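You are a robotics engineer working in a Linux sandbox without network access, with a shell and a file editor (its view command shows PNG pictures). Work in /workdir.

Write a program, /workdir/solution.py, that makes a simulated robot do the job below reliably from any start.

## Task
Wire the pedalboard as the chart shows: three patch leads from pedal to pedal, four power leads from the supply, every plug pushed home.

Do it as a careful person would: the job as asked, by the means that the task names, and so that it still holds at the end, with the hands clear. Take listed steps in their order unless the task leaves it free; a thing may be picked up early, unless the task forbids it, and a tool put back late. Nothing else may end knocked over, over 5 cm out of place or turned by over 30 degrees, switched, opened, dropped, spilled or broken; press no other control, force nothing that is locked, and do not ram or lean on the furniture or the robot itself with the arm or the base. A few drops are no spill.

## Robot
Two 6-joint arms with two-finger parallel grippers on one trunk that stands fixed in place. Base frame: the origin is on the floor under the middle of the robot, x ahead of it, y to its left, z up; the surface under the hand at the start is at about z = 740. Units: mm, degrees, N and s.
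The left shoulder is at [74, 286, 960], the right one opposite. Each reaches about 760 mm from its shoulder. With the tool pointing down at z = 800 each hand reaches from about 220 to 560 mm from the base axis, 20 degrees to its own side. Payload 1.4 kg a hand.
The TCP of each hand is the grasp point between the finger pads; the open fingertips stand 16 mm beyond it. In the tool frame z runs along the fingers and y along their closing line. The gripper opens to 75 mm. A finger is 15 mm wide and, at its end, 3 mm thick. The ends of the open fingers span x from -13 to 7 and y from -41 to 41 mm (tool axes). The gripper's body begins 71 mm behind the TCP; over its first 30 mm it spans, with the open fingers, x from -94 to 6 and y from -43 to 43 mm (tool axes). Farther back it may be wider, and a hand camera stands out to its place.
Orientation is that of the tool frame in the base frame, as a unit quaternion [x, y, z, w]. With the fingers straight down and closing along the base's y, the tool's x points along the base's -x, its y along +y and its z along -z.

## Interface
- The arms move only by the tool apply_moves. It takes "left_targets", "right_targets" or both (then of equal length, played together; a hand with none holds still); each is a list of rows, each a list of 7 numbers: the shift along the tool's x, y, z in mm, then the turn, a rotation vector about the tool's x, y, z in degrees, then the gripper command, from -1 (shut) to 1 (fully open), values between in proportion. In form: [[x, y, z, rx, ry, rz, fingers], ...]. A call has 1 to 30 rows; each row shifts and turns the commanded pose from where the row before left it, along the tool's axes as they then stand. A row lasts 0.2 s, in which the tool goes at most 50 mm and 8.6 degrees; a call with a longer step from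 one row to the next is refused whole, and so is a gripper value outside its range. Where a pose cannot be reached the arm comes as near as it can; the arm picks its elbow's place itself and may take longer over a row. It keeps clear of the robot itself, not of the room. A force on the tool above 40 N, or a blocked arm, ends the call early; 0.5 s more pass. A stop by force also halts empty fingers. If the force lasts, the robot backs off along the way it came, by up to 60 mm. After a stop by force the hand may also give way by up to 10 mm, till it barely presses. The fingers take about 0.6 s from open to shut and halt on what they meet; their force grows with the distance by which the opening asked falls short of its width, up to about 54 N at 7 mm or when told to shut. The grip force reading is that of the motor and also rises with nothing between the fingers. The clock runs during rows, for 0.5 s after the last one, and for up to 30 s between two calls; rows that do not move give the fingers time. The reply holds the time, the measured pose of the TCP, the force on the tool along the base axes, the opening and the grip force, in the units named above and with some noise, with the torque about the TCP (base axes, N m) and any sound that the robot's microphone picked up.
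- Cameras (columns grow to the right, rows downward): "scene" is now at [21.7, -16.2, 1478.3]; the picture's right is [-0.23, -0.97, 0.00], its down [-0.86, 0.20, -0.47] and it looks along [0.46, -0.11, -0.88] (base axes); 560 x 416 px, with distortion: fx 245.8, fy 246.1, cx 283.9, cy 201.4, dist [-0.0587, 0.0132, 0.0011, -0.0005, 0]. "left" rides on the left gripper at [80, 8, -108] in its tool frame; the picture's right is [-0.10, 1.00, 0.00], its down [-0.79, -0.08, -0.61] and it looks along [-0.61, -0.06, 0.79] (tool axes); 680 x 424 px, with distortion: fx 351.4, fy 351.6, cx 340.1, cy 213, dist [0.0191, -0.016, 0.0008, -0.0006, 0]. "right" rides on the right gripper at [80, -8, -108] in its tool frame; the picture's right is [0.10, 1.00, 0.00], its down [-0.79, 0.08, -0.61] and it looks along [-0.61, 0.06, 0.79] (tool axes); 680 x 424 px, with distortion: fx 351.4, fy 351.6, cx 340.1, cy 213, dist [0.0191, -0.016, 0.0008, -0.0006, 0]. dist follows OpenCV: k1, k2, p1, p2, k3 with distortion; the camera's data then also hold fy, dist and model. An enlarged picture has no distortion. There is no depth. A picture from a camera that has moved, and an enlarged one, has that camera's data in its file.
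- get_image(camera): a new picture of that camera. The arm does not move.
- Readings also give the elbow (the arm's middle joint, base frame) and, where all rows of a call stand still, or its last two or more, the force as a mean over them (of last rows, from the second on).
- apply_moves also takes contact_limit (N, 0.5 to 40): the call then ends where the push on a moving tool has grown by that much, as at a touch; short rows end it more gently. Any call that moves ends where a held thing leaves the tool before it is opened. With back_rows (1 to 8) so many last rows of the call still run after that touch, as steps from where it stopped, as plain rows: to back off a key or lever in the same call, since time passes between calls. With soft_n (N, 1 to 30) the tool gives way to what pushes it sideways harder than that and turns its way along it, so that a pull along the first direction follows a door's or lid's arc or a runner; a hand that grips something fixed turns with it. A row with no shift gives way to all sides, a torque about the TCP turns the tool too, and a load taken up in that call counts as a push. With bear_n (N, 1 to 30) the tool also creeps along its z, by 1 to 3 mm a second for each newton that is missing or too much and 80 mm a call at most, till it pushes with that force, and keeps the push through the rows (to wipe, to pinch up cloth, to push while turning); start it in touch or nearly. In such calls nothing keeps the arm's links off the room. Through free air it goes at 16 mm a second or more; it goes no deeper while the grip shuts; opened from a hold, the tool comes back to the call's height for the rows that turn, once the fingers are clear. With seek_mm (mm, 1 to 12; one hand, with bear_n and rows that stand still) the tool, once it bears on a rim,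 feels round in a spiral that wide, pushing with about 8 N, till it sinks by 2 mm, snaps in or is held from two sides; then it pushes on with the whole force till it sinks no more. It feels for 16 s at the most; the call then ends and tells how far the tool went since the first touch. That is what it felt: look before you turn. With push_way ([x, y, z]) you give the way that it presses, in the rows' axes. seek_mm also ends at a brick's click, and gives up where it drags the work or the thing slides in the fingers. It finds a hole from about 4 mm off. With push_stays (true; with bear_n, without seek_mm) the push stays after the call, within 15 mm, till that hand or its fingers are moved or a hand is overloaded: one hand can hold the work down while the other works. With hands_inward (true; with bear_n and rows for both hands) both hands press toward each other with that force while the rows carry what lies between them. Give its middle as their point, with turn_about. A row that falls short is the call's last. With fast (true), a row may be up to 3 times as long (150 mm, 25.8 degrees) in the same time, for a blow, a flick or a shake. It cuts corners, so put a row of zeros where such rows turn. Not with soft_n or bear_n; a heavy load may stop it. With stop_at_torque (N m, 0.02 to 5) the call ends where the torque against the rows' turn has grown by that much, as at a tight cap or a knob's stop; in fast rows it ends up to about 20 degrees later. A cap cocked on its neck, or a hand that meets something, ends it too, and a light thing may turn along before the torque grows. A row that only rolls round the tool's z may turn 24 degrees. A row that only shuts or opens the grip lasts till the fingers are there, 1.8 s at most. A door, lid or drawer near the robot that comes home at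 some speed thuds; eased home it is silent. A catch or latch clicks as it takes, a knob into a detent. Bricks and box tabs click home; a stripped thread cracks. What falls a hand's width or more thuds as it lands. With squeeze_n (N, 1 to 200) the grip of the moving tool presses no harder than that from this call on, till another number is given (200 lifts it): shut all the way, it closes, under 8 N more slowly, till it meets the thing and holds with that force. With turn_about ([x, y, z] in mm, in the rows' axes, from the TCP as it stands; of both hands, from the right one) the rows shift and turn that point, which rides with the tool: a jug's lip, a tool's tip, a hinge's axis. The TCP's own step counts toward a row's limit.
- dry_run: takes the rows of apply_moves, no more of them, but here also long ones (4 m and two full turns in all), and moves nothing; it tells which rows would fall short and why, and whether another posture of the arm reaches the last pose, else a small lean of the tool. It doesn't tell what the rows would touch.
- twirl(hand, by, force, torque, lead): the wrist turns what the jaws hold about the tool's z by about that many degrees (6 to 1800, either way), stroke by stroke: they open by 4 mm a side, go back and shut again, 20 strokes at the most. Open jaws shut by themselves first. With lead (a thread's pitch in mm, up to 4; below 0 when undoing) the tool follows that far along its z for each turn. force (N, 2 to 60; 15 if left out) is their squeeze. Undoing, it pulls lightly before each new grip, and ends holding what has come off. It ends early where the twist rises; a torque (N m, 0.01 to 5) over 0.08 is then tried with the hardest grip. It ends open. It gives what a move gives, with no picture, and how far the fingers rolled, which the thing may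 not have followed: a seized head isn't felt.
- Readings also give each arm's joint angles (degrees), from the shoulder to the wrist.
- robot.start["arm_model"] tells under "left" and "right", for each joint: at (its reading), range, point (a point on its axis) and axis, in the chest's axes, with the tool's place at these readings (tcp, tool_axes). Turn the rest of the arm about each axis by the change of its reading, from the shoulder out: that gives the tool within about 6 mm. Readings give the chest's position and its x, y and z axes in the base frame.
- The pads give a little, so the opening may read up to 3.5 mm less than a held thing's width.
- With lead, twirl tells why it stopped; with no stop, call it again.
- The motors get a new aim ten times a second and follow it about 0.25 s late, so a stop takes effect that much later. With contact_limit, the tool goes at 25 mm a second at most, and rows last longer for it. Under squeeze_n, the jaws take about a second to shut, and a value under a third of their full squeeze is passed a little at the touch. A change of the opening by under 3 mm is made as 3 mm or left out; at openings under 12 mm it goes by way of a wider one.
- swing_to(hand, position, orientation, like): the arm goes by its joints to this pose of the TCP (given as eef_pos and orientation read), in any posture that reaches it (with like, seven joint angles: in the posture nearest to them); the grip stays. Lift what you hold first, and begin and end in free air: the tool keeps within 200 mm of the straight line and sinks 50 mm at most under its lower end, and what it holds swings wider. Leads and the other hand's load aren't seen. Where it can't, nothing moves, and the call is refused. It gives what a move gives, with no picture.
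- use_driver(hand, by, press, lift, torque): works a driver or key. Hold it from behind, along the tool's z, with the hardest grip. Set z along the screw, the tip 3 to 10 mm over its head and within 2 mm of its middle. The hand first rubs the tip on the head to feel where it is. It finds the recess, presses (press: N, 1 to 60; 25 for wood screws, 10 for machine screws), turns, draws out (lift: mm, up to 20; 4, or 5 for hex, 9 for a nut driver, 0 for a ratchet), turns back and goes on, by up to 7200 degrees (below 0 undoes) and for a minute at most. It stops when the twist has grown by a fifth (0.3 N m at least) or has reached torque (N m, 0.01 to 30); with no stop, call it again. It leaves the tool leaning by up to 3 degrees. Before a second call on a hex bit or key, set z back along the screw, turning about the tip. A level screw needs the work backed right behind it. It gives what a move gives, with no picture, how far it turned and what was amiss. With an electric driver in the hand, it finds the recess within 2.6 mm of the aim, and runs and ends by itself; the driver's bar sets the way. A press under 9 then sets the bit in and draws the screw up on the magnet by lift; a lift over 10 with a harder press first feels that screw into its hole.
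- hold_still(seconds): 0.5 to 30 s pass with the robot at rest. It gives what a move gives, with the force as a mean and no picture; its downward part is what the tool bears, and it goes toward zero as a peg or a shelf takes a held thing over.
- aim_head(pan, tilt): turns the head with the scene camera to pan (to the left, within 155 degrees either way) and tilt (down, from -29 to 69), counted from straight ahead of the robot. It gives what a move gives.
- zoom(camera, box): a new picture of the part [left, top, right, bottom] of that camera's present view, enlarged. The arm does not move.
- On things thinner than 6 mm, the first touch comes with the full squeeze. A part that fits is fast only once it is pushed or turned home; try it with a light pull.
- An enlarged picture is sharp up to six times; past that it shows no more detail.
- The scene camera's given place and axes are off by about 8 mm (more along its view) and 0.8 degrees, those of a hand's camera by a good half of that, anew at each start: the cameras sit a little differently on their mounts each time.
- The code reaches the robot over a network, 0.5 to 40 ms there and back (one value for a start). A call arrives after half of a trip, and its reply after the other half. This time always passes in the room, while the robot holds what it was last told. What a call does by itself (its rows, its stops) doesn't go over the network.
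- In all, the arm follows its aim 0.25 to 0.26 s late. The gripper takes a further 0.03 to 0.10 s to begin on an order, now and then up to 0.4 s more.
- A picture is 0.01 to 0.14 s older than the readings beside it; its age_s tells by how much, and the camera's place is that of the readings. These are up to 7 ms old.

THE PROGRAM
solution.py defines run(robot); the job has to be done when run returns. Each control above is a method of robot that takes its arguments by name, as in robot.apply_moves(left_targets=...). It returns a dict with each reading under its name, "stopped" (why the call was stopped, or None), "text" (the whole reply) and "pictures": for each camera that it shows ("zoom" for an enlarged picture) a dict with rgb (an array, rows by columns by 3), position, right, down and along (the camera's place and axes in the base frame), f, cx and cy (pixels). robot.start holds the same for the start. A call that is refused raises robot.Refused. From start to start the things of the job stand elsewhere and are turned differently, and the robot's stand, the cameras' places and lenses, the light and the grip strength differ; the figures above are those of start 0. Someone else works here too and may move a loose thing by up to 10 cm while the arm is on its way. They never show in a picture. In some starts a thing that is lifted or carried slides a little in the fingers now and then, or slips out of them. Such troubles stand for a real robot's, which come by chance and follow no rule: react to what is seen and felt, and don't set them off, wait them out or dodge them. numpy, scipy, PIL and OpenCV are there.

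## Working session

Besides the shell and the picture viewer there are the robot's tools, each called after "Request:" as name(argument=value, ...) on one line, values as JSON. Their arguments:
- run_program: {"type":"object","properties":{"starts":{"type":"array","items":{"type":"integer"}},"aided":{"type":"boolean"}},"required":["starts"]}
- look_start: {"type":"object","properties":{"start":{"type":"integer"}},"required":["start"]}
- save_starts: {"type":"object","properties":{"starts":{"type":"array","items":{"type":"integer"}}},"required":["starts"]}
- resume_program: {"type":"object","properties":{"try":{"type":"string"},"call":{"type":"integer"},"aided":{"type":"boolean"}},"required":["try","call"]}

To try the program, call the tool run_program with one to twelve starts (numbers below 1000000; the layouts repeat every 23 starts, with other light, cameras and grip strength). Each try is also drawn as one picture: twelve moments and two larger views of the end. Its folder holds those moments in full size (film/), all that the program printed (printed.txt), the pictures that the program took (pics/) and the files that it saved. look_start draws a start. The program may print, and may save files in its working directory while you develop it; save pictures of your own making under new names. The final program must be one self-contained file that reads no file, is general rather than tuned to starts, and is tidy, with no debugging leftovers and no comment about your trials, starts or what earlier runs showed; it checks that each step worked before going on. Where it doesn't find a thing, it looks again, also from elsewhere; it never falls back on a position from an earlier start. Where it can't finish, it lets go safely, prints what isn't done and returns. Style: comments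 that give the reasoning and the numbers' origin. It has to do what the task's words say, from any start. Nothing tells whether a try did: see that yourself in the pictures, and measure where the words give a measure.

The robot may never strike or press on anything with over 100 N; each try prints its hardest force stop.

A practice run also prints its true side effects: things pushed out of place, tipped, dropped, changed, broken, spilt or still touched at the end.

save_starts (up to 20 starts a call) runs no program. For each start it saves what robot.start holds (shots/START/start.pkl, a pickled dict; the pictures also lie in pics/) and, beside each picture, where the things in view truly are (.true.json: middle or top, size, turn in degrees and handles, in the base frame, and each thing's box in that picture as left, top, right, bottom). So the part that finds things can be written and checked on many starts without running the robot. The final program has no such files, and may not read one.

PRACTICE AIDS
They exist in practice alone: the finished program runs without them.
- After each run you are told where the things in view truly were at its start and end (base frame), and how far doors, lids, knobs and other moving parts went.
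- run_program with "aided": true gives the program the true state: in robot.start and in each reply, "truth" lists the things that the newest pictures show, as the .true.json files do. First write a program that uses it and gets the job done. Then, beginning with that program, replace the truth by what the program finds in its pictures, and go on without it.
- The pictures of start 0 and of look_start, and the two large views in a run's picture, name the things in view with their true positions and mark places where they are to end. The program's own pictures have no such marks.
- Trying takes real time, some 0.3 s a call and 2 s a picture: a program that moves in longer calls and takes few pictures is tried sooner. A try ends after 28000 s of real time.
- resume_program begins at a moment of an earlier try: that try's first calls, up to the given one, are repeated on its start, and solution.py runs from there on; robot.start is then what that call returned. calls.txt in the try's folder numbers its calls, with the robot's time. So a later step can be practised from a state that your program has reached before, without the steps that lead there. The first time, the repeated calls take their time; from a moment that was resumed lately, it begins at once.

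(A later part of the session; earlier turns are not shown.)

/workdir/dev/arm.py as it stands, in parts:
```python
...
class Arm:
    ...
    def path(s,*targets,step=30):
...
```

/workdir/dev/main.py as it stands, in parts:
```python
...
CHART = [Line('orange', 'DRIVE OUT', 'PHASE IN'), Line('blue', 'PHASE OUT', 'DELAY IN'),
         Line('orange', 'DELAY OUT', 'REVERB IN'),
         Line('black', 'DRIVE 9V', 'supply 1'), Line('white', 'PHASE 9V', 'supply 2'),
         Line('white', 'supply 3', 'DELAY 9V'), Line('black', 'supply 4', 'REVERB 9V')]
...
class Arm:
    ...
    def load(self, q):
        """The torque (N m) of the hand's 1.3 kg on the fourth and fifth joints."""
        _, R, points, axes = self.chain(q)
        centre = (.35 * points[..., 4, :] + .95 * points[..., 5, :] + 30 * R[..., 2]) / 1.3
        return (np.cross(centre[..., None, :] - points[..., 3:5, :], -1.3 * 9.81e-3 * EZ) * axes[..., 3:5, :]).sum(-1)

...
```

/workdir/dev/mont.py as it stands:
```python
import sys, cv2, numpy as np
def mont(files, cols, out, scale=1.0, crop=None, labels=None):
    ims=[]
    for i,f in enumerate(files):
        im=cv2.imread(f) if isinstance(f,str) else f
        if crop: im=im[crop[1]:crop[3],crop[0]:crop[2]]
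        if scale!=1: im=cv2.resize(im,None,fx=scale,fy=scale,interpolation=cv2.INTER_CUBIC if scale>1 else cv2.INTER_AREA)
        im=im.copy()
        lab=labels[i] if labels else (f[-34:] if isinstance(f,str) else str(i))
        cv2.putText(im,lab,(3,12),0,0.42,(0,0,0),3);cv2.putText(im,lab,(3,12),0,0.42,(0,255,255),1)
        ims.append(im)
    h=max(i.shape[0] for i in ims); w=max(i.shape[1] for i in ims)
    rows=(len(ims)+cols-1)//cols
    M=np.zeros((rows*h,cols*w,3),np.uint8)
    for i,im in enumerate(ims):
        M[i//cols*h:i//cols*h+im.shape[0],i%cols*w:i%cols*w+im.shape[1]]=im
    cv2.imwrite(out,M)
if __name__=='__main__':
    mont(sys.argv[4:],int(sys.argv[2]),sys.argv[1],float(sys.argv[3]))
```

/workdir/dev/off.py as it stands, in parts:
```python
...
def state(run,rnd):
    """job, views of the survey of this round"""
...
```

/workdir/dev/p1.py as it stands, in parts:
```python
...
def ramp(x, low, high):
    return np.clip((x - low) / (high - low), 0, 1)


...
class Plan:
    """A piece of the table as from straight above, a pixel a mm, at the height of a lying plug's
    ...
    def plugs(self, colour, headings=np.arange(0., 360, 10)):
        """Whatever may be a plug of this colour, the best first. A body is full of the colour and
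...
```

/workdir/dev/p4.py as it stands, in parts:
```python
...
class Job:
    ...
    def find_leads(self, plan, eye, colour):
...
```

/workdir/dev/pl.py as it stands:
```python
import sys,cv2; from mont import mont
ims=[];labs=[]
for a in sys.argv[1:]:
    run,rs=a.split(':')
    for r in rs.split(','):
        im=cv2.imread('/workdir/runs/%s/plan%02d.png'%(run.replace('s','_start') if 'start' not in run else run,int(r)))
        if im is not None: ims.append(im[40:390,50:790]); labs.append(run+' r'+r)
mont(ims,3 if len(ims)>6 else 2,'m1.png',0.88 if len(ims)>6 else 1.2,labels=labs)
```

```bash
cd /workdir/dev && sed -n 290,540p p1.py; cat off.py
```

```text
        seen.append(view.drop(b, a[:, 2])[:, :2] @ [1, 1j])
    X, seen = np.concatenate(X), np.concatenate(seen)
    if len(X) < 6:
        return None
    error = np.abs(seen - X)
    for slack in np.geomspace(reach, .4, 8):
        weight = (1 + (error / slack) ** 2) ** -2
        a, b = weight @ X / weight.sum(), weight @ seen / weight.sum()
        turn = np.angle(weight @ ((seen - b) * np.conj(X - a)))
        shift = b - a * np.exp(1j * turn)
        error = np.abs(seen - shift - X * np.exp(1j * turn))
    return (np.array([shift.real, shift.imag, 0]), turn / RAD) if (error < .8).sum() >= 6 else None


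def find_board(view):
    """The board's origin and axes in the base frame, roughly, from the row of four painted tops."""
    x, y = np.mgrid[250:900:4, -600:600:4]
    tops = np.dstack([x, y, np.full(x.shape, SOCKET_HEIGHT + TOP)])
    hsv = cv2.cvtColor(view.colours(tops), cv2.COLOR_RGB2HSV_FULL).astype(float)
    paints = [cv2.blur(np.float32((np.abs(wrap(hsv[..., 0] * 360 / 256 - hue)) < within) & (hsv[..., 1] > vivid)), (22, 28))
              for hue, within, vivid in ((0, 14, 110), (46, 14, 110), (132, 35, 70), (262, 28, 70))]
    best = -1, None, None
    for turn in np.arange(-40., 41):
        c, s, _ = towards(turn) / 4
        share = sum(cv2.warpAffine(paint, np.array([[1, 0, -dy * c], [0, 1, dy * s]]), paint.shape[::-1])
                    for paint, dy in zip(paints, PEDALS.values())) / 4
        i = np.unravel_index(share.argmax(), share.shape)
        if share[i] > best[0]:
            best = share[i], tops[i], about(EZ, turn)
    _, middle, axes = best
    return middle - axes @ [52, 0, TOP], axes


# ---------------------------------------------------------------------------------------------
# Finding plugs and cables.

class Plan:
    """A piece of the table as from straight above, a pixel a mm, at the height of a lying plug's
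    axis; with a mask (0 to 1) for each colour of lead."""
    HEIGHT = TABLE + 5.5

    def __init__(self, views, low, high):
        self.low = np.round(low[:2])
        x, y = np.mgrid[self.low[0]:high[0], self.low[1]:high[1]]
        self.places = X = np.dstack([x, y, np.full(x.shape, self.HEIGHT)])
        self.rgb = views[0].colours(X)
        for view in views[1:]:
            self.rgb = np.where(view.shows(X, 2)[..., None], view.colours(X), self.rgb)
        seen = np.any([view.shows(X) for view in views], 0) & ((x < -5) | (np.abs(y) > 322))     # all but the board
        if not seen.any():
            raise Miss('the camera does not see the table')
        # Colours are taken as log ratios to the ground around, which removes light, cast and
        # shade. On the grey table orange is 1.5 redder than blue, blue is -1.1, white is 0.45
        # lighter and black 1.1 darker; the ramps reach about halfway there.
        table = np.where(seen[..., None], self.rgb, np.uint8(np.median(self.rgb[seen], 0)))
        ground = np.log(cv2.medianBlur(table, 45) + np.float32(4))
        ratio = np.log(self.rgb + np.float32(4)) - ground
        tone, warmth, level = ratio.mean(2), ratio[..., 0] - ratio[..., 2], ground.mean(2)
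        plain = ramp(np.abs(warmth), .6, .35)
        dark_ground = np.minimum(level - np.percentile(level[seen], 65) + .35, 0)   # grey isn't white there
        masks = {'orange': ramp(warmth, .5, 1), 'blue': ramp(-warmth, .35, .75),
                 'white': ramp(tone + dark_ground, .08, .3) * plain, 'black': ramp(-tone, .35, .8) * plain}
        self.masks = {colour: mask * seen for colour, mask in masks.items()}
        hue = ground[..., 0] - ground[..., 2]
        self.off_table = cv2.blur(np.float32((dark_ground < -.1) | (np.abs(hue - np.median(hue[seen])) > .25) | ~seen), (41, 41))
        self.ridges = {colour: cv2.GaussianBlur(mask, (0, 0), .8) for colour, mask in self.masks.items()}

    def read(self, image, X):
        return pick(image, (X[..., :2] - self.low)[..., ::-1])

    def draw(self, image, X, value, width):
        cv2.polylines(image, [np.int32(X[:, :2] - self.low)[:, ::-1].copy()], False, value, width)

    def filled(self, colour, plug):
        """The share of this plug's body that shows its colour. A cable in its place fills 0.35."""
        kind = KIND[colour]
        spots = corners(np.linspace(-.45, .45, 8) * kind.body, np.linspace(-.4, .4, 5) * kind.width, (0,))
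        return self.read(self.masks[colour], plug.middle + spots @ about(EZ, plug.heading).T).mean()

    def plugs(self, colour, headings=np.arange(0., 360, 10)):
        """Whatever may be a plug of this colour, the best first. A body is full of the colour and
        has none beside it or ahead; a cable goes on from its rear."""
        kind, mask = KIND[colour], self.masks[colour]
        l, w = kind.body / 2, kind.width / 2
        spots, weights = [], []
        for start, end, across, weight in ((1 - l, l - 1, np.linspace(1 - w, w - 1, 4), 1),
                                           (-l, l, (-w - 3.5, -w - 1.5, w + 1.5, w + 3.5), -.6),
                                           (l + 1.5, l + 5, (.5 - w, 1.5 - w, w - 1.5, w - .5), -.4),
                                           (-l - 10, -l - 5, (-w - .5, w + .5), -.2),
                                           (-l - 12, -l - 1, (0,), .2)):
            spots.append(corners(np.linspace(start, end, int((end - start) / 3) + 2), across, (0,)))
            weights += [weight / len(spots[-1])] * len(spots[-1])
        spots = np.concatenate(spots)

        def fit(X, heading):
            return self.read(mask, X[..., None, :] + spots @ back(about(EZ, heading))) @ weights

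        X = np.argwhere(cv2.blur(mask, (7, 7))[::2, ::2] > .66) * 2 + self.low
        X = np.c_[X, np.full(len(X), self.HEIGHT)]
        scores, guesses = fit(X[:, None], headings), []
        while scores.size and scores.max() > .55 and len(guesses) < 30:
            i, j = np.unravel_index(scores.argmax(), scores.shape)
            near = np.mgrid[-2:2.1:.5, -2:2.1:.5, -9:9.1:1.5].reshape(3, -1).T
            score = fit(X[i] + near * [1, 1, 0], headings[j] + near[:, 2])
            best = np.average(near, 0, np.exp((score - score.max()) / .015))
            plug = Plug(X[i] + best * [1, 1, 0], wrap(headings[j] + best[2]), score.max())
            scores[np.ix_(norm(X - plug.middle) < kind.width, np.abs(wrap(headings - plug.heading)) < 120)] = 0
            # Front and rear look much alike; 30 mm of cable tell them apart.
            gaps = self.follow(colour, root(kind, plug), plug.heading + 180, 30)[-1].cost[0]
            guesses.append((plug.score - .03 * gaps, plug))
        plugs = []
        for worth, plug in sorted(guesses, key=lambda guess: -guess[0]):
            offsets = [np.abs((plug.middle - other.middle) @ about(EZ, other.heading)) for other in plugs]
            if worth > .5 and not any(along < kind.body and across < .7 * kind.width for along, across, _ in offsets):
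                plugs.append(plug)
        return plugs

    Step = namedtuple('Step', 'place heading cost parent')

    def follow(self, colour, place, heading, length):
        """The 400 cheapest ways that a cable may take from here, in steps of 3 mm. Bends and steps
        off its colour cost, so it runs straight on under or across another cable."""
        turns = np.arange(-12., 13, 4)
        steps = [self.Step(np.array([place]), np.array([heading]), np.zeros(1), np.zeros(1, int))]
        for _ in range(int(length / 3)):
            last = steps[-1]
            parent, turn = np.repeat(np.arange(len(last.cost)), len(turns)), np.tile(turns, len(last.cost))
            heading = last.heading[parent] + turn
            place = last.place[parent] + 3 * towards(heading)
            cost = last.cost[parent] + (turn / 20) ** 2 + ramp(self.read(self.ridges[colour], place), .85, .1)
            order = np.argsort(cost)
            alike = np.round(np.c_[place[:, :2] / 1.2, heading % 360 / 8]) @ [1e6, 1e2, 1]
            keep = order[np.sort(np.unique(alike[order], return_index=True)[1])][:400]
            steps.append(self.Step(place[keep], heading[keep], cost[keep], parent[keep]))
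        return steps

    @staticmethod
    def join(steps, colour, plug):
        """What it costs to take this plug for the far end of the cable in `steps`, and its course.
        A true lead costs under 10, or some 30 where much of it is hidden."""
        end = root(KIND[colour], plug)
        costs = [step.cost + (norm(step.place - end) / 2.5) ** 2 + (wrap(step.heading - plug.heading) / 20) ** 2
                 + ((3 * n - CABLE[colour]) / 15) ** 2 for n, step in enumerate(steps)]
        n = int(np.argmin([cost.min() for cost in costs]))
        return costs[n].min() + 30 * max(1.05 - plug.score, 0), Plan.course(steps[:n + 1], costs[n].argmin())

    @staticmethod
    def course(steps, i=0):
        """The places along the i-th cheapest of the ways in `steps`."""
        places = []
        for step in steps[::-1]:
            places.append(step.place[i])
            i = step.parent[i]
        return np.array(places[::-1])


def root(kind, plug):
    """Where the cable leaves a plug."""
    return plug.middle - towards(plug.heading) * (kind.body / 2 + kind.relief - 2)


def body_edges(kind):
    """The 24 edges of a plug's body (x along the pin), and the normals of the two faces at each."""
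    def around(angles):
        return np.roll(towards(angles), 1, -1)

    angles = np.arange(8) * 45.
    corner = around(angles + 22.5) * kind.width / 2 / np.cos(22.5 * RAD)
    following, half, cap, face = np.roll(corner, -1, 0), EX * kind.body / 2, np.tile(EX, (8, 1)), around(angles + 45)
    ends = np.stack([np.r_[corner + half, corner + half, corner - half],
                     np.r_[corner - half, following + half, following - half]], 1)
    return ends, np.stack([np.r_[around(angles), cap, -cap], np.r_[face, face, face]], 1)


def fit_plug(view, kind, middle, axes, spread, turn, level=False):
    """Fits the body's edges to an enlarged picture; its known size gives the distance. `spread` is
    how far it may be off (lengthwise in the picture, across, along the sight), with `level` at its
    given height; `turn` is how far it may be turned (roll, pitch, yaw). Gives its middle and axes,
    and the edges' mean strength."""
    edges, normals = body_edges(kind)
    sight = (middle - view.p) / norm(middle - view.p)
    across = np.cross(np.cross(sight, axes[:, 1]), sight) / norm(np.cross(sight, axes[:, 1]))
    ways = np.array([np.cross(across, sight), across, sight])
    ways[:2] -= level * np.outer(ways[:2, 2] / sight[2], sight)
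    sigma = np.r_[spread, np.array(turn) * RAD]
    scale = view.f[0] / ((middle - view.p) @ view.R[:, 2])        # pixels per mm
    image = cv2.GaussianBlur(np.log(view.rgb + np.float32(25)), (0, 0), max(.04 * scale, .6))
    # This filter answers to a step and not to a slope, so soft shadows don't draw the fit.
    sharp = np.float32([.25, .25, 0, -.75, -.75, 0, .75, .75, 0, -.25, -.25])[:, None]
    n, cell = 90, .1 * scale                                      # each edge is sought 9 mm around
    grid = np.mgrid[-n:n + 1, -n:n + 1].transpose(1, 2, 0) * cell
    rng = np.random.default_rng(0)

    def pose(u):
        x = u * sigma
        return middle + x[:, :3] @ ways, axes @ rotm(x[:, 3:] * [0, 1, 1]) @ rotm(x[:, 3:] * EX)

    def strength(u, maps):
        p, R = pose(u)
        off = view.project(p[:, None] + pieces.mean(1) @ back(R)) - centres
        at = np.clip(np.einsum('sab,nsb->nsa', frames, off) / cell, -n, n) + n
        at[..., 0] += np.arange(len(pieces)) * (2 * n + 1)
        return pick(maps, at[..., ::-1]) @ weights / weights.sum()

    best = np.zeros((1, 6))
    for width, reaches in ((1., (6, 4, 3, 2, 1, 0)), (.25, (3, 2, 1, 0))):
        (p,), (R,) = pose(best)
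        seen = (np.einsum('ei,efi->ef', (view.p - p) @ R - edges[:, 0], normals) > 0).any(1)
        pieces = np.array([(a + (b - a) * i / parts, a + (b - a) * (i + 1) / parts) for a, b in edges[seen]
                           for parts in [3 if a[0] != b[0] else 1] for i in range(parts)])
        px = view.project(p + pieces @ R.T)
        centres, lengths = px.mean(1), norm(px[:, 1] - px[:, 0]) + 1e-6
        along = (px[:, 1] - px[:, 0]) / lengths[:, None]
        frames = np.stack([along[:, ::-1] * [1, -1], along], 1)
        weights = lengths * np.where(pieces[:, 0, 0] != pieces[:, 1, 0], .6, 1)
        # For each piece of edge, a map of how strongly an edge of its length and slant shows.
        maps = np.concatenate([np.log1p(norm(cv2.filter2D(cv2.blur(
            pick(image, centre + grid @ frame), (2 * int(.4 * length / cell) + 1, 1)), -1, sharp)) / .03)
            for centre, frame, length in zip(centres, frames, lengths)])
        u = best + width * np.r_[np.zeros((1, 6)), rng.normal(size=(int(12000 * width), 6))]
        for reach in reaches:     # breed the best poses, on edges that are widened less and less
            widened = cv2.dilate(maps, np.ones((2 * reach + 1, 1)))
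            widened = cv2.GaussianBlur(widened, (1, 0), 0, sigmaY=.5 + reach / 2) if reach else maps
            jitter = np.minimum(.03 * (1 + reach) / (sigma * [1, 1, .2, 5, 12, 12]), .5)
            for _ in range(3):
                top = u[np.argsort(.012 * (u ** 2).sum(1) - strength(u, widened))[:30 + 30 * reach]]
                a, b, c = top[rng.integers(len(top), size=(3, 500 + 300 * reach))]
                u = np.r_[top, a + rng.uniform(0, .6, (len(a), 1)) * (b - c) + jitter * rng.normal(size=a.shape)]
        best = top[:5].mean(0)[None]
    (p,), (R,) = pose(best)
    dbg.fit(view, kind, middle, axes, spread, turn, p, R, strength(best, maps)[0])  #DBG
    return p, R, strength(best, maps)[0]


def find_finger(views, outline):
    """The shift that lays a finger's outline (pixels, clockwise) on an edge from dark to light. The
    fingers are what stays dark in the pictures from all places."""
    px, out = [], []
    for a, b in zip(outline, outline[1:]):
        px += [*np.linspace(a, b, 14)[1:-1]]
        out += [(b - a)[::-1] * [1, -1] / norm(b - a)] * 12
    light = np.minimum(np.max([view.rgb.mean(2) / np.median(view.rgb) for view in views], 0), 1.1).astype(np.float32)
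    best = np.zeros(2)
    for reach, step, probe in ((36, 1.5, 2), (2, .1, 1)):
        shifts = best + np.mgrid[-reach:reach:step, -reach:reach:step].reshape(2, -1).T
        outside, inside = (pick(light, shifts[:, None] + px + side * np.array(out)) for side in (probe, -probe))
        best = shifts[np.tanh((outside - inside) * probe ** 2).mean(1).argmax()]
    return best
import sys,os; os.environ['OMP_NUM_THREADS']=os.environ['OPENBLAS_NUM_THREADS']='1'
sys.path.insert(0,'/workdir/dev')
import pickle,glob,time,numpy as np,cv2,dbg,main
from main import *
from mont import mont
class Fake:
    Refused=Exception
    def __init__(s,n): s.start=pickle.load(open(f'/workdir/shots/{n}/start.pkl','rb'))
def oldview(v):
    w=View.__new__(View); w.rgb,w.size,w.f,w.centre,w.dist,w.p,w.R=v.rgb,v.size,v.f,v.c,v.dist,v.p,v.R; return w
def oldjob(n):
    b,wide,vs,_=pickle.load(open(glob.glob(f'/workdir/runs/02[01]_start{n}/scene.pkl')[0],'rb'))
    job=Job(Fake(n)); job.board.origin,job.board.axes=b; job.head=oldview(wide); it=iter([oldview(v) for v in vs]*3)
    job.scene=lambda X:next(it)
    return job
def draw(view,kind,p,R,im=None,col=(0,255,0)):
    ends,faces=body_edges(kind); im=view.rgb[...,::-1].copy() if im is None else im
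    seen=(np.einsum('ei,efi->ef',(view.p-p)@R-ends[:,0],faces)>0).any(-1)
    for a,b in view.project(p+ends@R.T)[seen]:
        for t in np.linspace(0,1,max(2,int(np.linalg.norm(a-b)/7))):
            x,y=np.round(a+t*(b-a)).astype(int)
            if 0<=x<im.shape[1] and 0<=y<im.shape[0]: im[y:y+2,x:x+2]=col
    return im
def fits(d,nums=None,out='/workdir/dev/m1.png',cols=5,h=380):
    ims=[];labs=[]
    for f in sorted(glob.glob(f'/workdir/runs/{d}*/d*_fit.pkl')):
        n=int(os.path.basename(f)[1:4])
        if nums and n not in nums: continue
        v,kind,m,A,sp,tu,p,R,s=pickle.load(open(f,'rb'))[:9]; v=dbg.unpack(v)
        im=v.rgb[...,::-1].copy()
        if kind.width<11: im=np.uint8(255*(im/255.)**.7)
        im=draw(v,kind,p,R,im); k=h/max(im.shape[:2]); ims.append(cv2.resize(im,None,fx=k,fy=k,interpolation=cv2.INTER_AREA)); labs.append('%d %.2f'%(n,s))
    mont(ims,cols,out,labels=labs)
def state(run,rnd):
    """job, views of the survey of this round"""
    d=f'/workdir/runs/{run}/'; L=open(d+'log.txt').read().split('== round ')
    blk=[b for b in L if b.startswith(f'{rnd} ')][0]; call=int(blk.split()[2])
    import re
    n=[int(x) for x in re.findall(r'<d(\d+)>',blk) if os.path.exists(d+'d%s_survey.pkl'%x)][0]
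    job,_=pickle.load(open(d+'ck%03d.pkl'%call,'rb')); vs,seated,leads=pickle.load(open(d+'d%03d_survey.pkl'%n,'rb'))[:3]
    fresh=Job(Fake(int(run.split('start')[1])%23))
    for k,v in fresh.__dict__.items(): job.__dict__.setdefault(k,v)
    return job,[dbg.unpack(v) for v in vs]
def plan_at(run,rnd):
    job,vs=state(run,rnd); t=time.time(); plan,leads=job.survey(vs); t1=time.time()
    P=Planner(job,vs[0],plan,leads); st=P.steps(); print('##',run,rnd,round(t1-t,1),round(time.time()-t1,1))
    if st: dbg.step(job,st)
    return job,P,st
```

```bash
cd /workdir/dev && awk '/^== round 29 /,/^== round 44 /' ../runs/053_start218/log.txt | grep -E '^(==| lead| step|    or|MISS|  down|  grip|  caught|  !|  cable)' | cut -c1-200; python pl.py 053s218:31,32,33,34,37,39,40,41,42
```

```text
== round 29 call 840 t 1251.70 real 2361.49
 lead black None 20 (([-65.0 120.0] -114 1.03) ([-160.0 312.0] 177 0.79))
 step 13.90 black [-65.4 119.9] -113.91 left (0.00 25.00 30.00 0.00) [-34.6 20.0] DRIVE 9V (22 [-130.0 74.4] [-197.8 71.9] -99.14)
    or 15.94 black [-65.4 119.9] -113.91 left (0.00 25.00 30.00 0.00) [-34.6 20.0] supply 1 (6 [-80.0 213.6] [-137.8 214.8] 66.24)
  down [-1.3 -5.3 -9.0] (-4.20 3.60 8.90)
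MISS a finger came down on something
== round 30 call 854 t 1274.70 real 2404.32
 lead black None 22 (([-65.0 121.0] -119 0.97) ([-160.0 312.0] 176 0.79))
 step 17.95 black [-65.1 121.4] -118.65 left (0.00 25.00 30.00 0.00) [-34.6 20.0] DRIVE 9V (22 [-130.0 74.4] [-197.8 71.9] -99.14)
    or 19.97 black [-65.1 121.4] -118.65 left (0.00 25.00 30.00 0.00) [-34.6 20.0] supply 1 (6 [-80.0 213.6] [-137.8 214.8] 66.24)
  down [-0.7 -2.8 -6.9] (-3.60 2.80 7.50)
MISS a finger came down on something
== round 31 call 869 t 1300.80 real 2444.71
 lead black None 21 (([-64.0 120.0] -116 1.00) ([-160.0 312.0] 176 0.79))
 step 18.90 black [-160.4 311.9] 175.96 left (180.00 0.00 30.00 0.00) [0.0 0.0] None ([-201.6 283.4 -23.8] -44.04)
    or 21.07 black [-160.4 311.9] 175.96 right (188.00 0.00 30.00 0.00) [0.0 0.0] None ([-201.2 298.0 -23.8] 43.96)
    or 22.43 black [-64.3 119.6] -115.63 left (0.00 25.00 30.00 0.00) [-34.6 20.0] DRIVE 9V (22 [-130.0 74.4] [-197.8 71.9] -99.14)
  down [-0.5 1.4 -0.8] (-2.30 2.30 5.40)
  grip 9.90 [-0.2 -0.9 0.8]
== round 32 call 891 t 1330.80 real 2487.23
 lead black None 26 (([-67.0 119.0] -105 1.01) ([-206.0 287.0] 163 0.69))
 step 20.87 black [-66.9 118.9] -104.66 left (0.00 15.00 30.00 0.00) [-34.6 20.0] DRIVE 9V (22 [-130.0 74.4] [-197.8 71.9] -99.14)
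    or 20.96 black [-206.3 286.7] 162.92 right (-27.00 0.00 30.00 0.00) [0.0 0.0] supply 1 (6 [-80.0 213.6] [-137.8 214.8] 66.24)
    or 22.93 black [-66.9 118.9] -104.66 left (0.00 15.00 30.00 0.00) [-34.6 20.0] supply 1 (6 [-80.0 213.6] [-137.8 214.8] 66.24)
  down [-0.9 -2.3 -0.9] (-0.80 0.20 4.40)
  grip 9.90 [1.8 3.9 -0.6]
  caught [-80.0 139.7 -1.7] [-19.4 3.6 -14.8] (6.20 -1.70 -1.10)
MISS its cable has caught on something
== round 33 call 909 t 1361.10 real 2560.24
 lead black None 23 (([-68.0 119.0] -109 1.08) ([-208.0 287.0] 168 0.81))
 step 23.55 black [-208.1 287.4] 168.26 left (180.00 0.00 0.00 0.00) [0.0 0.0] None ([-199.8 257.2 -23.8] -51.74)
    or 23.83 black [-208.1 287.4] 168.26 right (0.00 0.00 0.00 0.00) [0.0 0.0] None ([-194.9 251.0 -23.8] 128.26)
    or 26.76 black [-67.6 118.5] -108.73 left (0.00 15.00 30.00 0.00) [-34.6 20.0] supply 1 (6 [-80.0 213.6] [-137.8 214.8] 66.24)
  down [0.8 -0.6 -0.9] (0.50 0.10 -1.00)
  grip 9.60 [-2.0 1.2 1.3]
== round 34 call 928 t 1390.90 real 2610.14
 lead black None 46 (([-66.0 115.0] -112 1.02))
 step 31.04 black [-66.1 115.4] -111.82 right (180.00 0.00 45.00 0.00) [-0.0 -50.0] None ([-126.8 141.0 -24.8] 68.18)
    or 31.21 black [-63.4 109.4] -101.15 right TUG 45.50 (180.00 15.00 30.00 0.00) [-60.0 0.0] None ([-122.6 167.7 -22.0] 78.85)
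    or 32.81 black [-63.4 109.4] -101.15 left TUG 45.50 (0.00 25.00 20.00 0.00) [-60.0 0.0] None ([-121.7 182.3 -21.3] -101.15)
  down [2.5 -2.4 -8.9] (-3.20 -5.40 8.90)
MISS a finger came down on something
== round 35 call 948 t 1431.80 real 2679.50
 lead black None 49 (([-95.0 251.0] 31 0.89))
 step 21.85 black [-94.7 251.4] 31.45 left (0.00 0.00 30.00 0.00) [10.0 17.3] supply 1 (4 [-80.0 171.4] [-134.5 170.8] 53.81)
    or 23.74 black [-94.7 251.4] 31.45 left (0.00 0.00 30.00 0.00) [10.0 17.3] None ([-134.2 155.8 -23.8] 31.45)
    or 23.74 black [-94.7 251.4] 31.45 right (0.00 0.00 30.00 0.00) [10.0 17.3] None ([-134.2 155.8 -23.8] 31.45)
MISS it no longer lies where it was seen
== round 36 call 960 t 1456.60 real 2703.39
 lead black None 48 (([-96.0 253.0] 31 0.93))
 step 25.01 black [-96.2 252.6] 30.95 right (0.00 0.00 30.00 0.00) [10.0 17.3] None ([-134.2 157.1 -23.8] 30.95)
    or 25.29 black [-96.2 252.6] 30.95 left (0.00 0.00 30.00 0.00) [10.0 17.3] supply 1 (4 [-80.0 171.4] [-134.5 170.8] 53.81)
    or 26.29 black [-97.1 199.4] -36.39 left TUG 105.50 (0.00 0.00 30.00 0.00) [0.0 0.0] None ([-148.8 267.8 -23.8] -76.39)
MISS it no longer lies where it was seen
== round 37 call 973 t 1498.80 real 2751.40
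 lead black None 48 (([-95.0 253.0] 32 0.93))
 step 26.29 black [-96.7 198.9] -36.39 left TUG 105.50 (0.00 0.00 30.00 0.00) [0.0 0.0] None ([-148.8 267.3 -23.8] -76.39)
    or 26.38 black [-96.7 198.9] -36.39 right TUG 105.50 (172.00 0.00 30.00 0.00) [0.0 0.0] None ([-221.6 220.6 -23.8] 135.61)
    or 27.19 black [-87.5 213.7] -27.05 right TUG 120.50 (180.00 0.00 0.00 0.00) [0.0 0.0] None ([-219.2 201.8 -23.8] 152.95)
  cable 0.00 -31.00 0.82
  down [-4.6 -0.4 -5.8] (0.50 0.70 -0.50)
MISS a finger came down on something
== round 38 call 989 t 1543.30 real 2810.95
 lead black None 50 (([-92.0 252.0] 32 0.88))
 step 27.36 black [-89.0 202.0] -32.12 left TUG 90.50 (0.00 0.00 30.00 0.00) [5.0 8.7] None ([-151.5 254.1 -23.8] -72.12)
    or 27.62 black [-91.8 251.8] 31.88 left (0.00 0.00 30.00 0.00) [10.0 17.3] supply 1 (4 [-80.0 171.4] [-134.5 170.8] 53.81)
    or 27.70 black [-89.0 202.0] -32.12 right TUG 90.50 (180.00 0.00 0.00 0.00) [5.0 8.7] None ([-214.2 212.3 -23.8] 147.88)
  cable 0.00 -29.00 0.80
  down [0.9 0.3 1.0] (1.20 -0.20 -0.50)
  grip 0.70 [-0.1 0.6 -4.3]
== round 39 call 1013 t 1594.50 real 2891.05
 lead black None 47 (([-184.0 309.0] 134 0.96))
 step 21.52 black [-184.2 309.3] 133.92 left (180.00 0.00 30.00 0.00) [0.0 0.0] None ([-201.6 280.9 -23.8] -46.08)
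    or 23.32 black [-184.2 309.3] 133.92 right (0.00 15.00 30.00 0.00) [0.0 0.0] None ([-194.8 269.4 -22.0] 133.92)
    or 25.24 black [-184.2 309.3] 133.92 right (0.00 15.00 30.00 0.00) [0.0 0.0] supply 1 (6 [-80.0 213.6] [-137.8 214.8] 66.24)
  down [2.0 0.5 -0.2] (-0.10 0.20 -0.20)
  grip 9.60 [0.2 -0.1 -3.9]
== round 40 call 1039 t 1625.80 real 2946.87
 lead black None 28 (([-209.0 293.0] 146 0.68) ([-61.0 128.0] -102 0.62))
 step 18.71 black [-208.6 292.8] 145.78 right (-8.00 0.00 30.00 0.00) [0.0 0.0] supply 1 (6 [-80.0 213.6] [-137.8 214.8] 66.24)
    or 31.90 black [-60.8 127.8] -101.52 left (0.00 15.00 30.00 0.00) [-34.6 20.0] supply 1 (6 [-80.0 213.6] [-137.8 214.8] 66.24)
    or 35.98 black [-60.8 127.8] -101.52 left (0.00 15.00 30.00 0.00) [-34.6 20.0] DRIVE 9V (22 [-130.0 74.4] [-197.8 71.9] -99.14)
  down [0.1 0.4 -0.4] (-3.90 -5.30 0.50)
  grip 9.20 [-0.2 0.1 0.8]
MISS out of the right arm's reach
== round 41 call 1059 t 1659.60 real 2982.26
 lead black None 28 (([-61.0 126.0] -104 0.61) ([-210.0 296.0] 148 0.61))
 step 30.30 black [-213.4 303.2] 139.66 left TUG 45.50 (180.00 0.00 30.00 0.00) [0.0 0.0] None ([-170.3 272.2 -23.8] -80.34)
    or 30.58 black [-210.1 295.7] 148.25 right (0.00 15.00 30.00 0.00) [0.0 0.0] supply 1 (6 [-80.0 213.6] [-137.8 214.8] 66.24)
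    or 30.74 black [-211.8 305.0] 135.66 left TUG 60.50 (180.00 0.00 30.00 0.00) [0.0 0.0] None ([-170.7 257.0 -23.8] -84.34)
  cable 1.00 -37.00 0.86
  down [-2.4 -0.4 0.2] (-1.60 1.90 4.40)
  grip 1.00 [1.1 0.2 -0.6]
== round 42 call 1080 t 1708.90 real 3064.01
 lead black None 38 (([-180.0 302.0] 126 1.00) ([-54.0 102.0] -100 0.63))
 step 20.18 black [-180.1 301.9] 125.96 right (-8.00 0.00 30.00 0.00) [0.0 0.0] supply 1 (6 [-80.0 213.6] [-137.8 214.8] 66.24)
    or 26.06 black [-180.1 301.9] 125.96 left (180.00 0.00 30.00 0.00) [0.0 0.0] None ([-201.3 273.7 -23.8] -54.04)
    or 26.66 black [-180.1 301.9] 125.96 right (0.00 0.00 45.00 0.00) [0.0 0.0] None ([-192.2 261.2 -24.8] 125.96)
  down [-0.3 -0.4 0.4] (0.00 0.80 -0.30)
  grip 9.20 [1.1 -3.1 -2.7]
  ! (heard: snap)
== round 43 call 1139 t 1787.70 real 3260.60
 lead black supply 1 19 (([-116.0 194.0] 53 0.76))
 step 5.45 black [-115.6 194.1] 52.77 left (0.00 0.00 30.00 0.00) [-0.0 -20.0] DRIVE 9V 
    or 13.35 black [-115.6 194.1] 52.77 left (0.00 0.00 30.00 0.00) [-0.0 -20.0] None ([-116.8 299.0 -23.8] 70.00)
    or 13.35 black [-115.6 194.1] 52.77 right (0.00 0.00 30.00 0.00) [-0.0 -20.0] None ([-116.8 299.0 -23.8] 70.00)
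  down [-0.4 -1.4 -0.6] (-0.50 2.70 1.50)
  grip 9.90 [0.2 0.4 0.7]
  ! (stops so far: 1, the hardest at 40 N stopped in row 2 (right hand): the force on the tool passed its limit at 40 N (the readings are from after the stop); the commanded pose is now the measured o
  ! (heard: snap)
== round 44 call 1184 t 1847.30 real 3414.09
```

View /workdir/dev/m1.png

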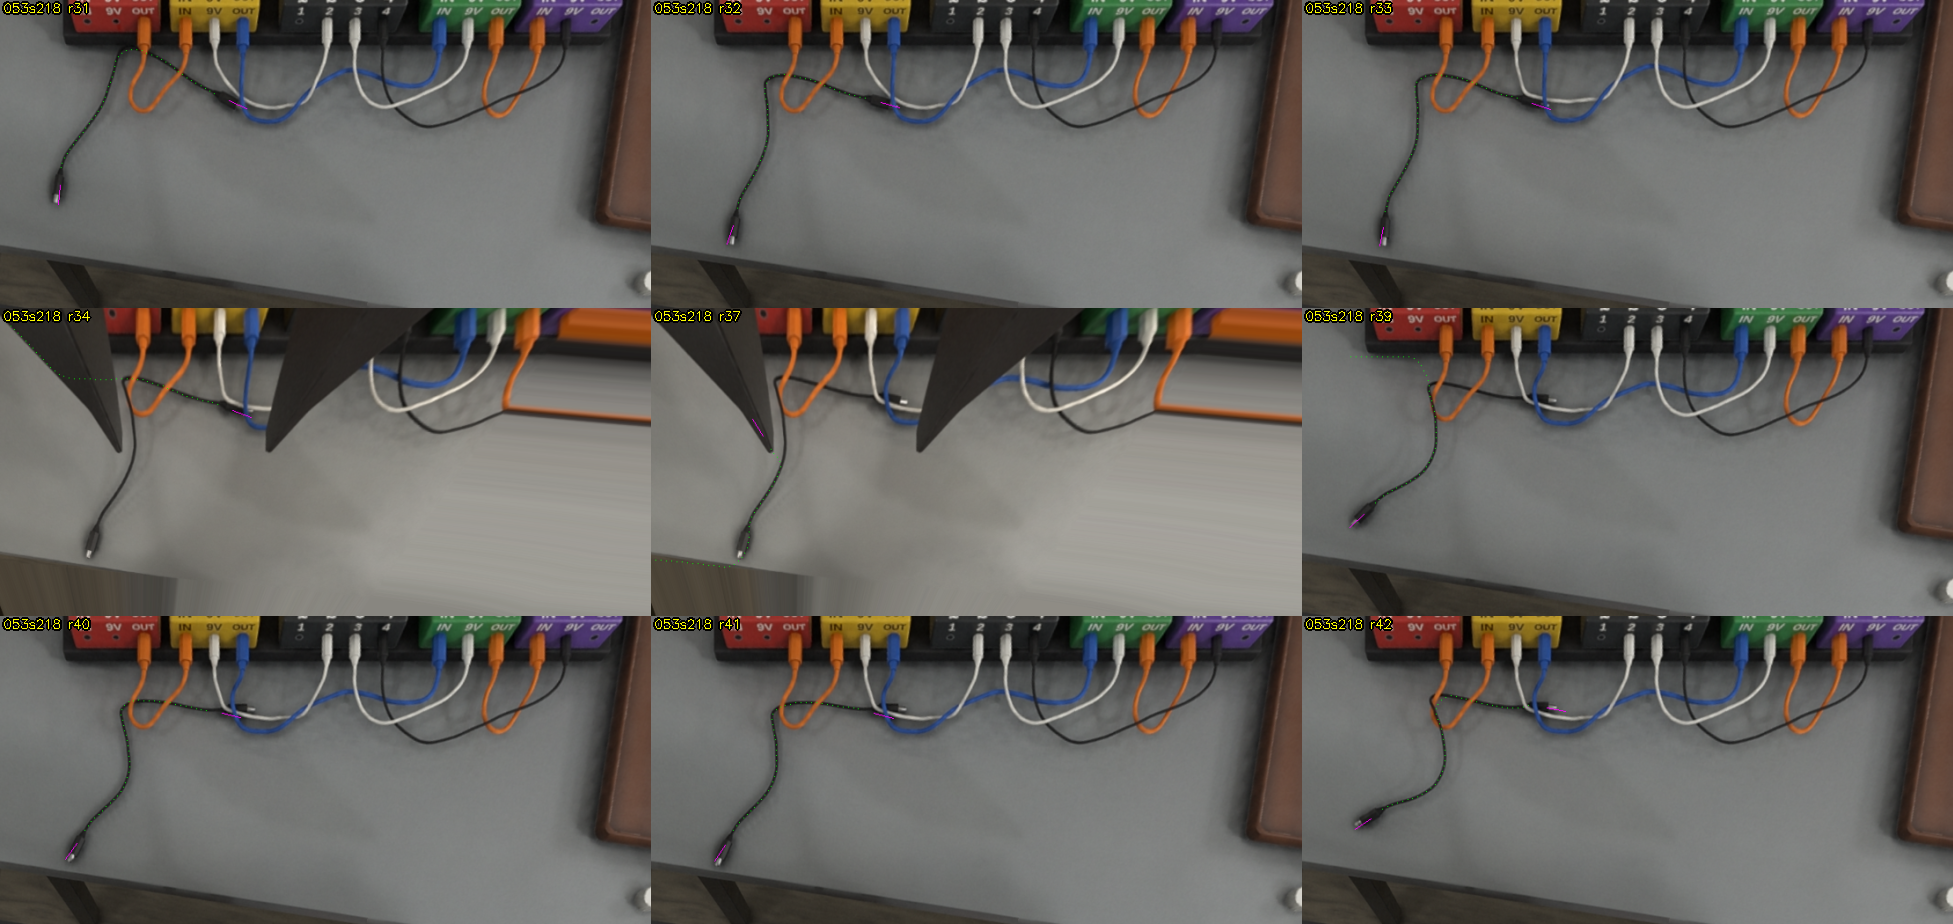

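```bash
cd /workdir/dev && cat > x10.py <<'E'
from off import *
ims=[];labs=[]
for r in (24,29,32,34,39,40,42):
    job,vs=state('053_start218',r)
    plan=Plan(vs,np.array([-330,-430]),np.array([90,430]))
    pl=[p for p in plan.plugs('black') if p.middle[0]<-40]
    print(r,[(p.middle[:2].round(),round(p.heading),round(p.score,2)) for p in pl])
    c={24:(-150,310),29:(-160,312),32:(-206,287),34:(-205,270),39:(-184,309),40:(-209,293),42:(-180,302)}[r]
    i,j=(np.array(c)-plan.low).astype(int)
    a=plan.rgb[i-30:i+30,j-30:j+30,::-1][::-1,::-1]; m=np.uint8(plan.masks['black'][i-30:i+30,j-30:j+30][::-1,::-1]*255)
    ims.append(cv2.resize(np.vstack([a,np.dstack([m]*3)]),None,fx=4,fy=4,interpolation=cv2.INTER_NEAREST)); labs.append(str(r))
mont(ims,7,'m1.png',labels=labs)
E
python x10.py
```

```text
24 [(array([-95.,  68.]), -137, 0.87), (array([-144.,  288.]), 138, 0.62)]
29 [(array([-65., 120.]), -114, 1.03), (array([-160.,  312.]), 177, 0.79)]
32 [(array([-67., 119.]), -105, 1.01), (array([-206.,  287.]), 163, 0.69)]
34 [(array([-66., 118.]), -116, 0.78), (array([-215.,  277.]), 155, 0.77)]
39 [(array([-184.,  309.]), 134, 0.96), (array([-55., 102.]), -100, 0.63)]
40 [(array([-209.,  293.]), 146, 0.68), (array([-61., 128.]), -102, 0.62)]
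42 [(array([-180.,  302.]), 126, 1.0), (array([-54., 102.]), -100, 0.63)]
```

View /workdir/dev/m1.png

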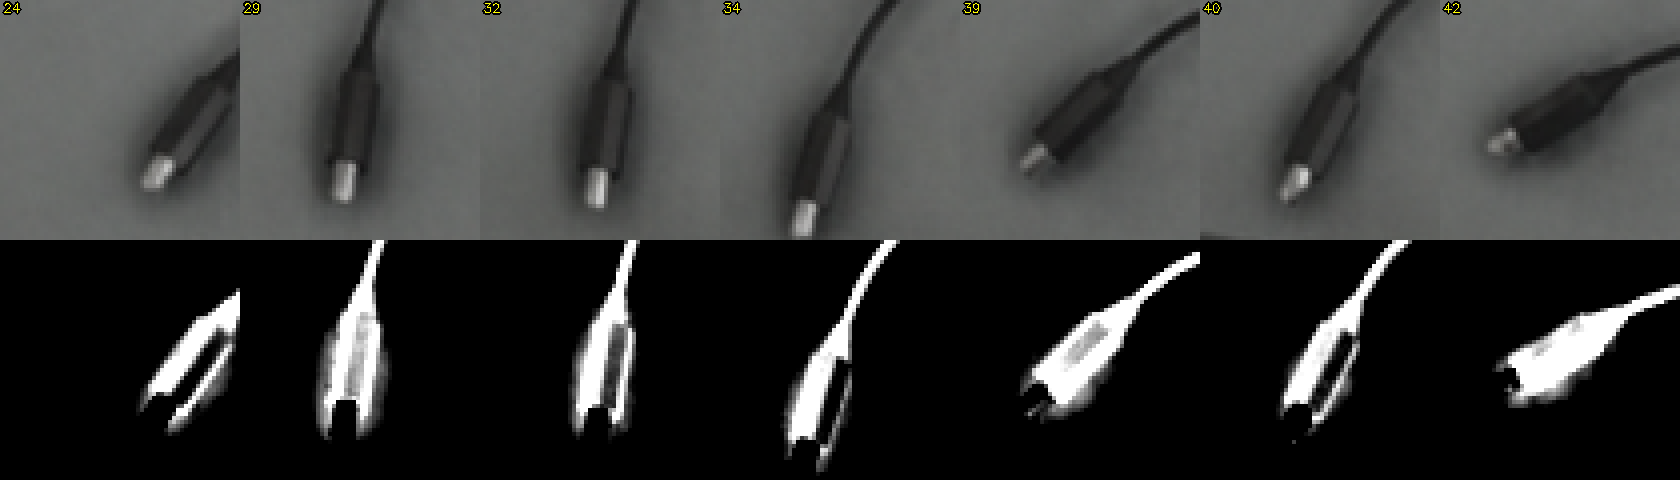

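```bash
cd /workdir/dev && for f in p1 p2 p3 p4; do cp $f.py $f.053; done; cat > x11.py <<'E'
from off import *
import sys,re
def rounds(run):
    d=f'/workdir/runs/{run}/'
    return [int(os.path.basename(f)[4:6]) for f in sorted(glob.glob(d+'plan*.png'))]
dbg.log=lambda *a:None
def show(L): return [(l.socket,[(int(p.middle[0]),int(p.middle[1]),round(p.heading),round(float(p.score),2)) for p in l.plugs]) for l in L]
out=[]
for run in sorted(os.path.basename(d) for d in glob.glob('/workdir/runs/'+sys.argv[1]+'_start*')):
    for r in rounds(run):
        if r%2 and r>1 and 'start218' not in run: continue
        try: job,vs=state(run,r)
        except Exception as e: continue
        if all(set(l[1:])<=set(job.seated) for l in CHART if l.colour=='black'): continue
        plan=Plan(vs,np.array([-330,-430]),np.array([90,430]))
        a=job.find_leads(plan,vs[0],'black')
        m=plan.masks['black']
        ground=np.log(cv2.medianBlur(plan.rgb,45)+np.float32(4)); tone=(np.log(plan.rgb+np.float32(4))-ground).mean(2)
        c=cv2.morphologyEx(np.float32(m),cv2.MORPH_CLOSE,np.ones((5,5)))
        plan.masks['black']=np.maximum(m,c*ramp(-tone,-.05,.2))
        b=job.find_leads(plan,vs[0],'black')
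        out.append((run,r,show(a),show(b)))
pickle.dump(out,open('x11_%s.pkl'%sys.argv[1],'wb'))
E
(time python x11.py 053) 2>&1 | tail -4 & (time python x11.py 049) 2>&1 | tail -4; wait
```

```text
real	2m28.767s
user	2m2.054s
sys	0m1.676s

real	2m48.469s
user	2m21.288s
sys	0m2.128s
```

```bash
cd /workdir/dev && python - <<'E'
import pickle,numpy as np
O=pickle.load(open('x11_053.pkl','rb'))+pickle.load(open('x11_049.pkl','rb'))
same=0;ds=[]
for run,r,a,b in O:
    A=[p for l in a for p in l[1]];B=[p for l in b for p in l[1]]
    def near(p,Q): return [q for q in Q if np.hypot(p[0]-q[0],p[1]-q[1])<5 and abs((p[2]-q[2]+180)%360-180)<25]
    lost=[p for p in A if not near(p,B)]; new=[p for p in B if not near(p,A)]
    ds+=[(p[3],near(p,B)[0][3]) for p in A if near(p,B)]
    if lost or new: print(run,r,'lost',lost,'new',new)
    else: same+=1
ds=np.array(ds);print(len(O),same); 
for lo,hi in((0,.7),(.7,.85),(.85,1),(1,2)):
    k=(ds[:,0]>=lo)&(ds[:,0]<hi); print(lo,k.sum(),(ds[k,1]-ds[k,0]).mean().round(3),(ds[k,1]-ds[k,0]).min().round(2),(ds[k,1]-ds[k,0]).max().round(2))
E
```

```text
053_start209 14 lost [(-37, -2, 101, 0.98)] new [(-35, -34, 70, 0.87)]
053_start209 18 lost [] new [(-28, -122, -71, 0.8)]
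053_start210 1 lost [(-42, -260, -73, 0.66)] new [(-42, -266, -79, 0.98)]
053_start212 1 lost [(-99, -35, 98, 0.78)] new []
053_start212 2 lost [(-99, -35, 98, 0.78)] new []
053_start212 8 lost [(-95, -35, 81, 0.67)] new [(-96, -23, 108, 0.72)]
053_start218 10 lost [] new [(-99, 303, 116, 0.9)]
053_start218 18 lost [] new [(-152, 291, 143, 0.93), (-88, 73, -143, 0.72)]
053_start218 19 lost [] new [(-151, 291, 142, 0.96), (-89, 73, -143, 0.72)]
053_start218 20 lost [(-184, -174, -82, 0.67), (-143, 287, 138, 0.63)] new [(-176, -193, -69, 1.02), (-151, 291, 142, 0.95)]
053_start218 21 lost [(-144, 287, 138, 0.62)] new [(-151, 291, 142, 0.96)]
053_start218 22 lost [(-144, 287, 138, 0.62)] new [(-151, 291, 142, 0.95)]
053_start218 23 lost [(-144, 287, 138, 0.62)] new [(-151, 291, 143, 0.95)]
053_start218 24 lost [(-144, 287, 138, 0.62)] new [(-151, 291, 142, 0.97)]
053_start218 25 lost [(-143, 287, 138, 0.62)] new [(-151, 291, 142, 0.95)]
053_start218 34 lost [] new [(-215, 275, 159, 0.87)]
053_start218 36 lost [] new [(-214, 275, 159, 0.87)]
053_start218 37 lost [] new [(-214, 275, 159, 0.87)]
053_start218 38 lost [] new [(-214, 275, 159, 0.87)]
053_start218 41 lost [(-210, 295, 148, 0.61)] new [(-215, 295, 155, 0.92)]
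049_start37 12 lost [(-115, 23, -87, 0.88)] new [(-114, 17, -84, 0.89)]
049_start48 16 lost [] new [(-29, -121, -72, 0.79)]
049_start57 1 lost [(-68, 81, 72, 0.92)] new [(-69, 87, 81, 0.84)]
049_start57 16 lost [] new [(-155, 292, 158, 0.98)]
049_start57 18 lost [(-174, -181, -59, 0.79)] new [(-171, -188, -62, 0.91), (-155, 291, 158, 0.99)]
049_start57 20 lost [] new [(-156, 296, 156, 0.97), (-99, 86, -139, 0.8)]
049_start57 22 lost [] new [(-156, 295, 156, 0.97), (-99, 86, -139, 0.8)]
049_start57 24 lost [(-68, 141, -131, 0.64)] new [(-75, 122, -112, 0.71)]
049_start57 26 lost [] new [(-159, 313, 163, 0.95), (-77, 122, -121, 0.84)]
049_start57 28 lost [(-191, 297, 139, 0.61)] new [(-210, 307, 150, 0.92)]
246 216
0 15 0.073 0.0 0.28
0.7 60 0.047 -0.01 0.33
0.85 325 0.015 -0.05 0.21
1 347 0.006 -0.03 0.1
```

```bash
cd /workdir/dev && cat > x12.py <<'E'
from off import *
ims=[];labs=[]
for run,r,c in (('053_start209',14,(-37,-15)),('053_start209',18,(-35,-122)),('053_start212',1,(-99,-35)),('053_start212',8,(-96,-30)),('049_start48',16,(-35,-121)),('049_start57',1,(-68,84))):
    job,vs=state(run,r)
    plan=Plan(vs,np.array([-330,-430]),np.array([90,430]))
    m=plan.masks['black']
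    ground=np.log(cv2.medianBlur(plan.rgb,45)+np.float32(4)); tone=(np.log(plan.rgb+np.float32(4))-ground).mean(2)
    n=np.maximum(m,cv2.morphologyEx(np.float32(m),cv2.MORPH_CLOSE,np.ones((5,5)))*ramp(-tone,-.05,.2))
    i,j=(np.array(c)-plan.low).astype(int)
    cut=lambda a:a[i-35:i+35,j-50:j+50][::-1,::-1]
    g=lambda m:np.dstack([np.uint8(cut(m)*255)]*3)
    ims.append(cv2.resize(np.vstack([cut(plan.rgb)[...,::-1],g(m),g(n)]),None,fx=3,fy=3,interpolation=cv2.INTER_NEAREST)); labs.append(run+' '+str(r))
mont(ims,6,'m1.png',labels=labs)
E
python x12.py
```

```text
(no output)
```

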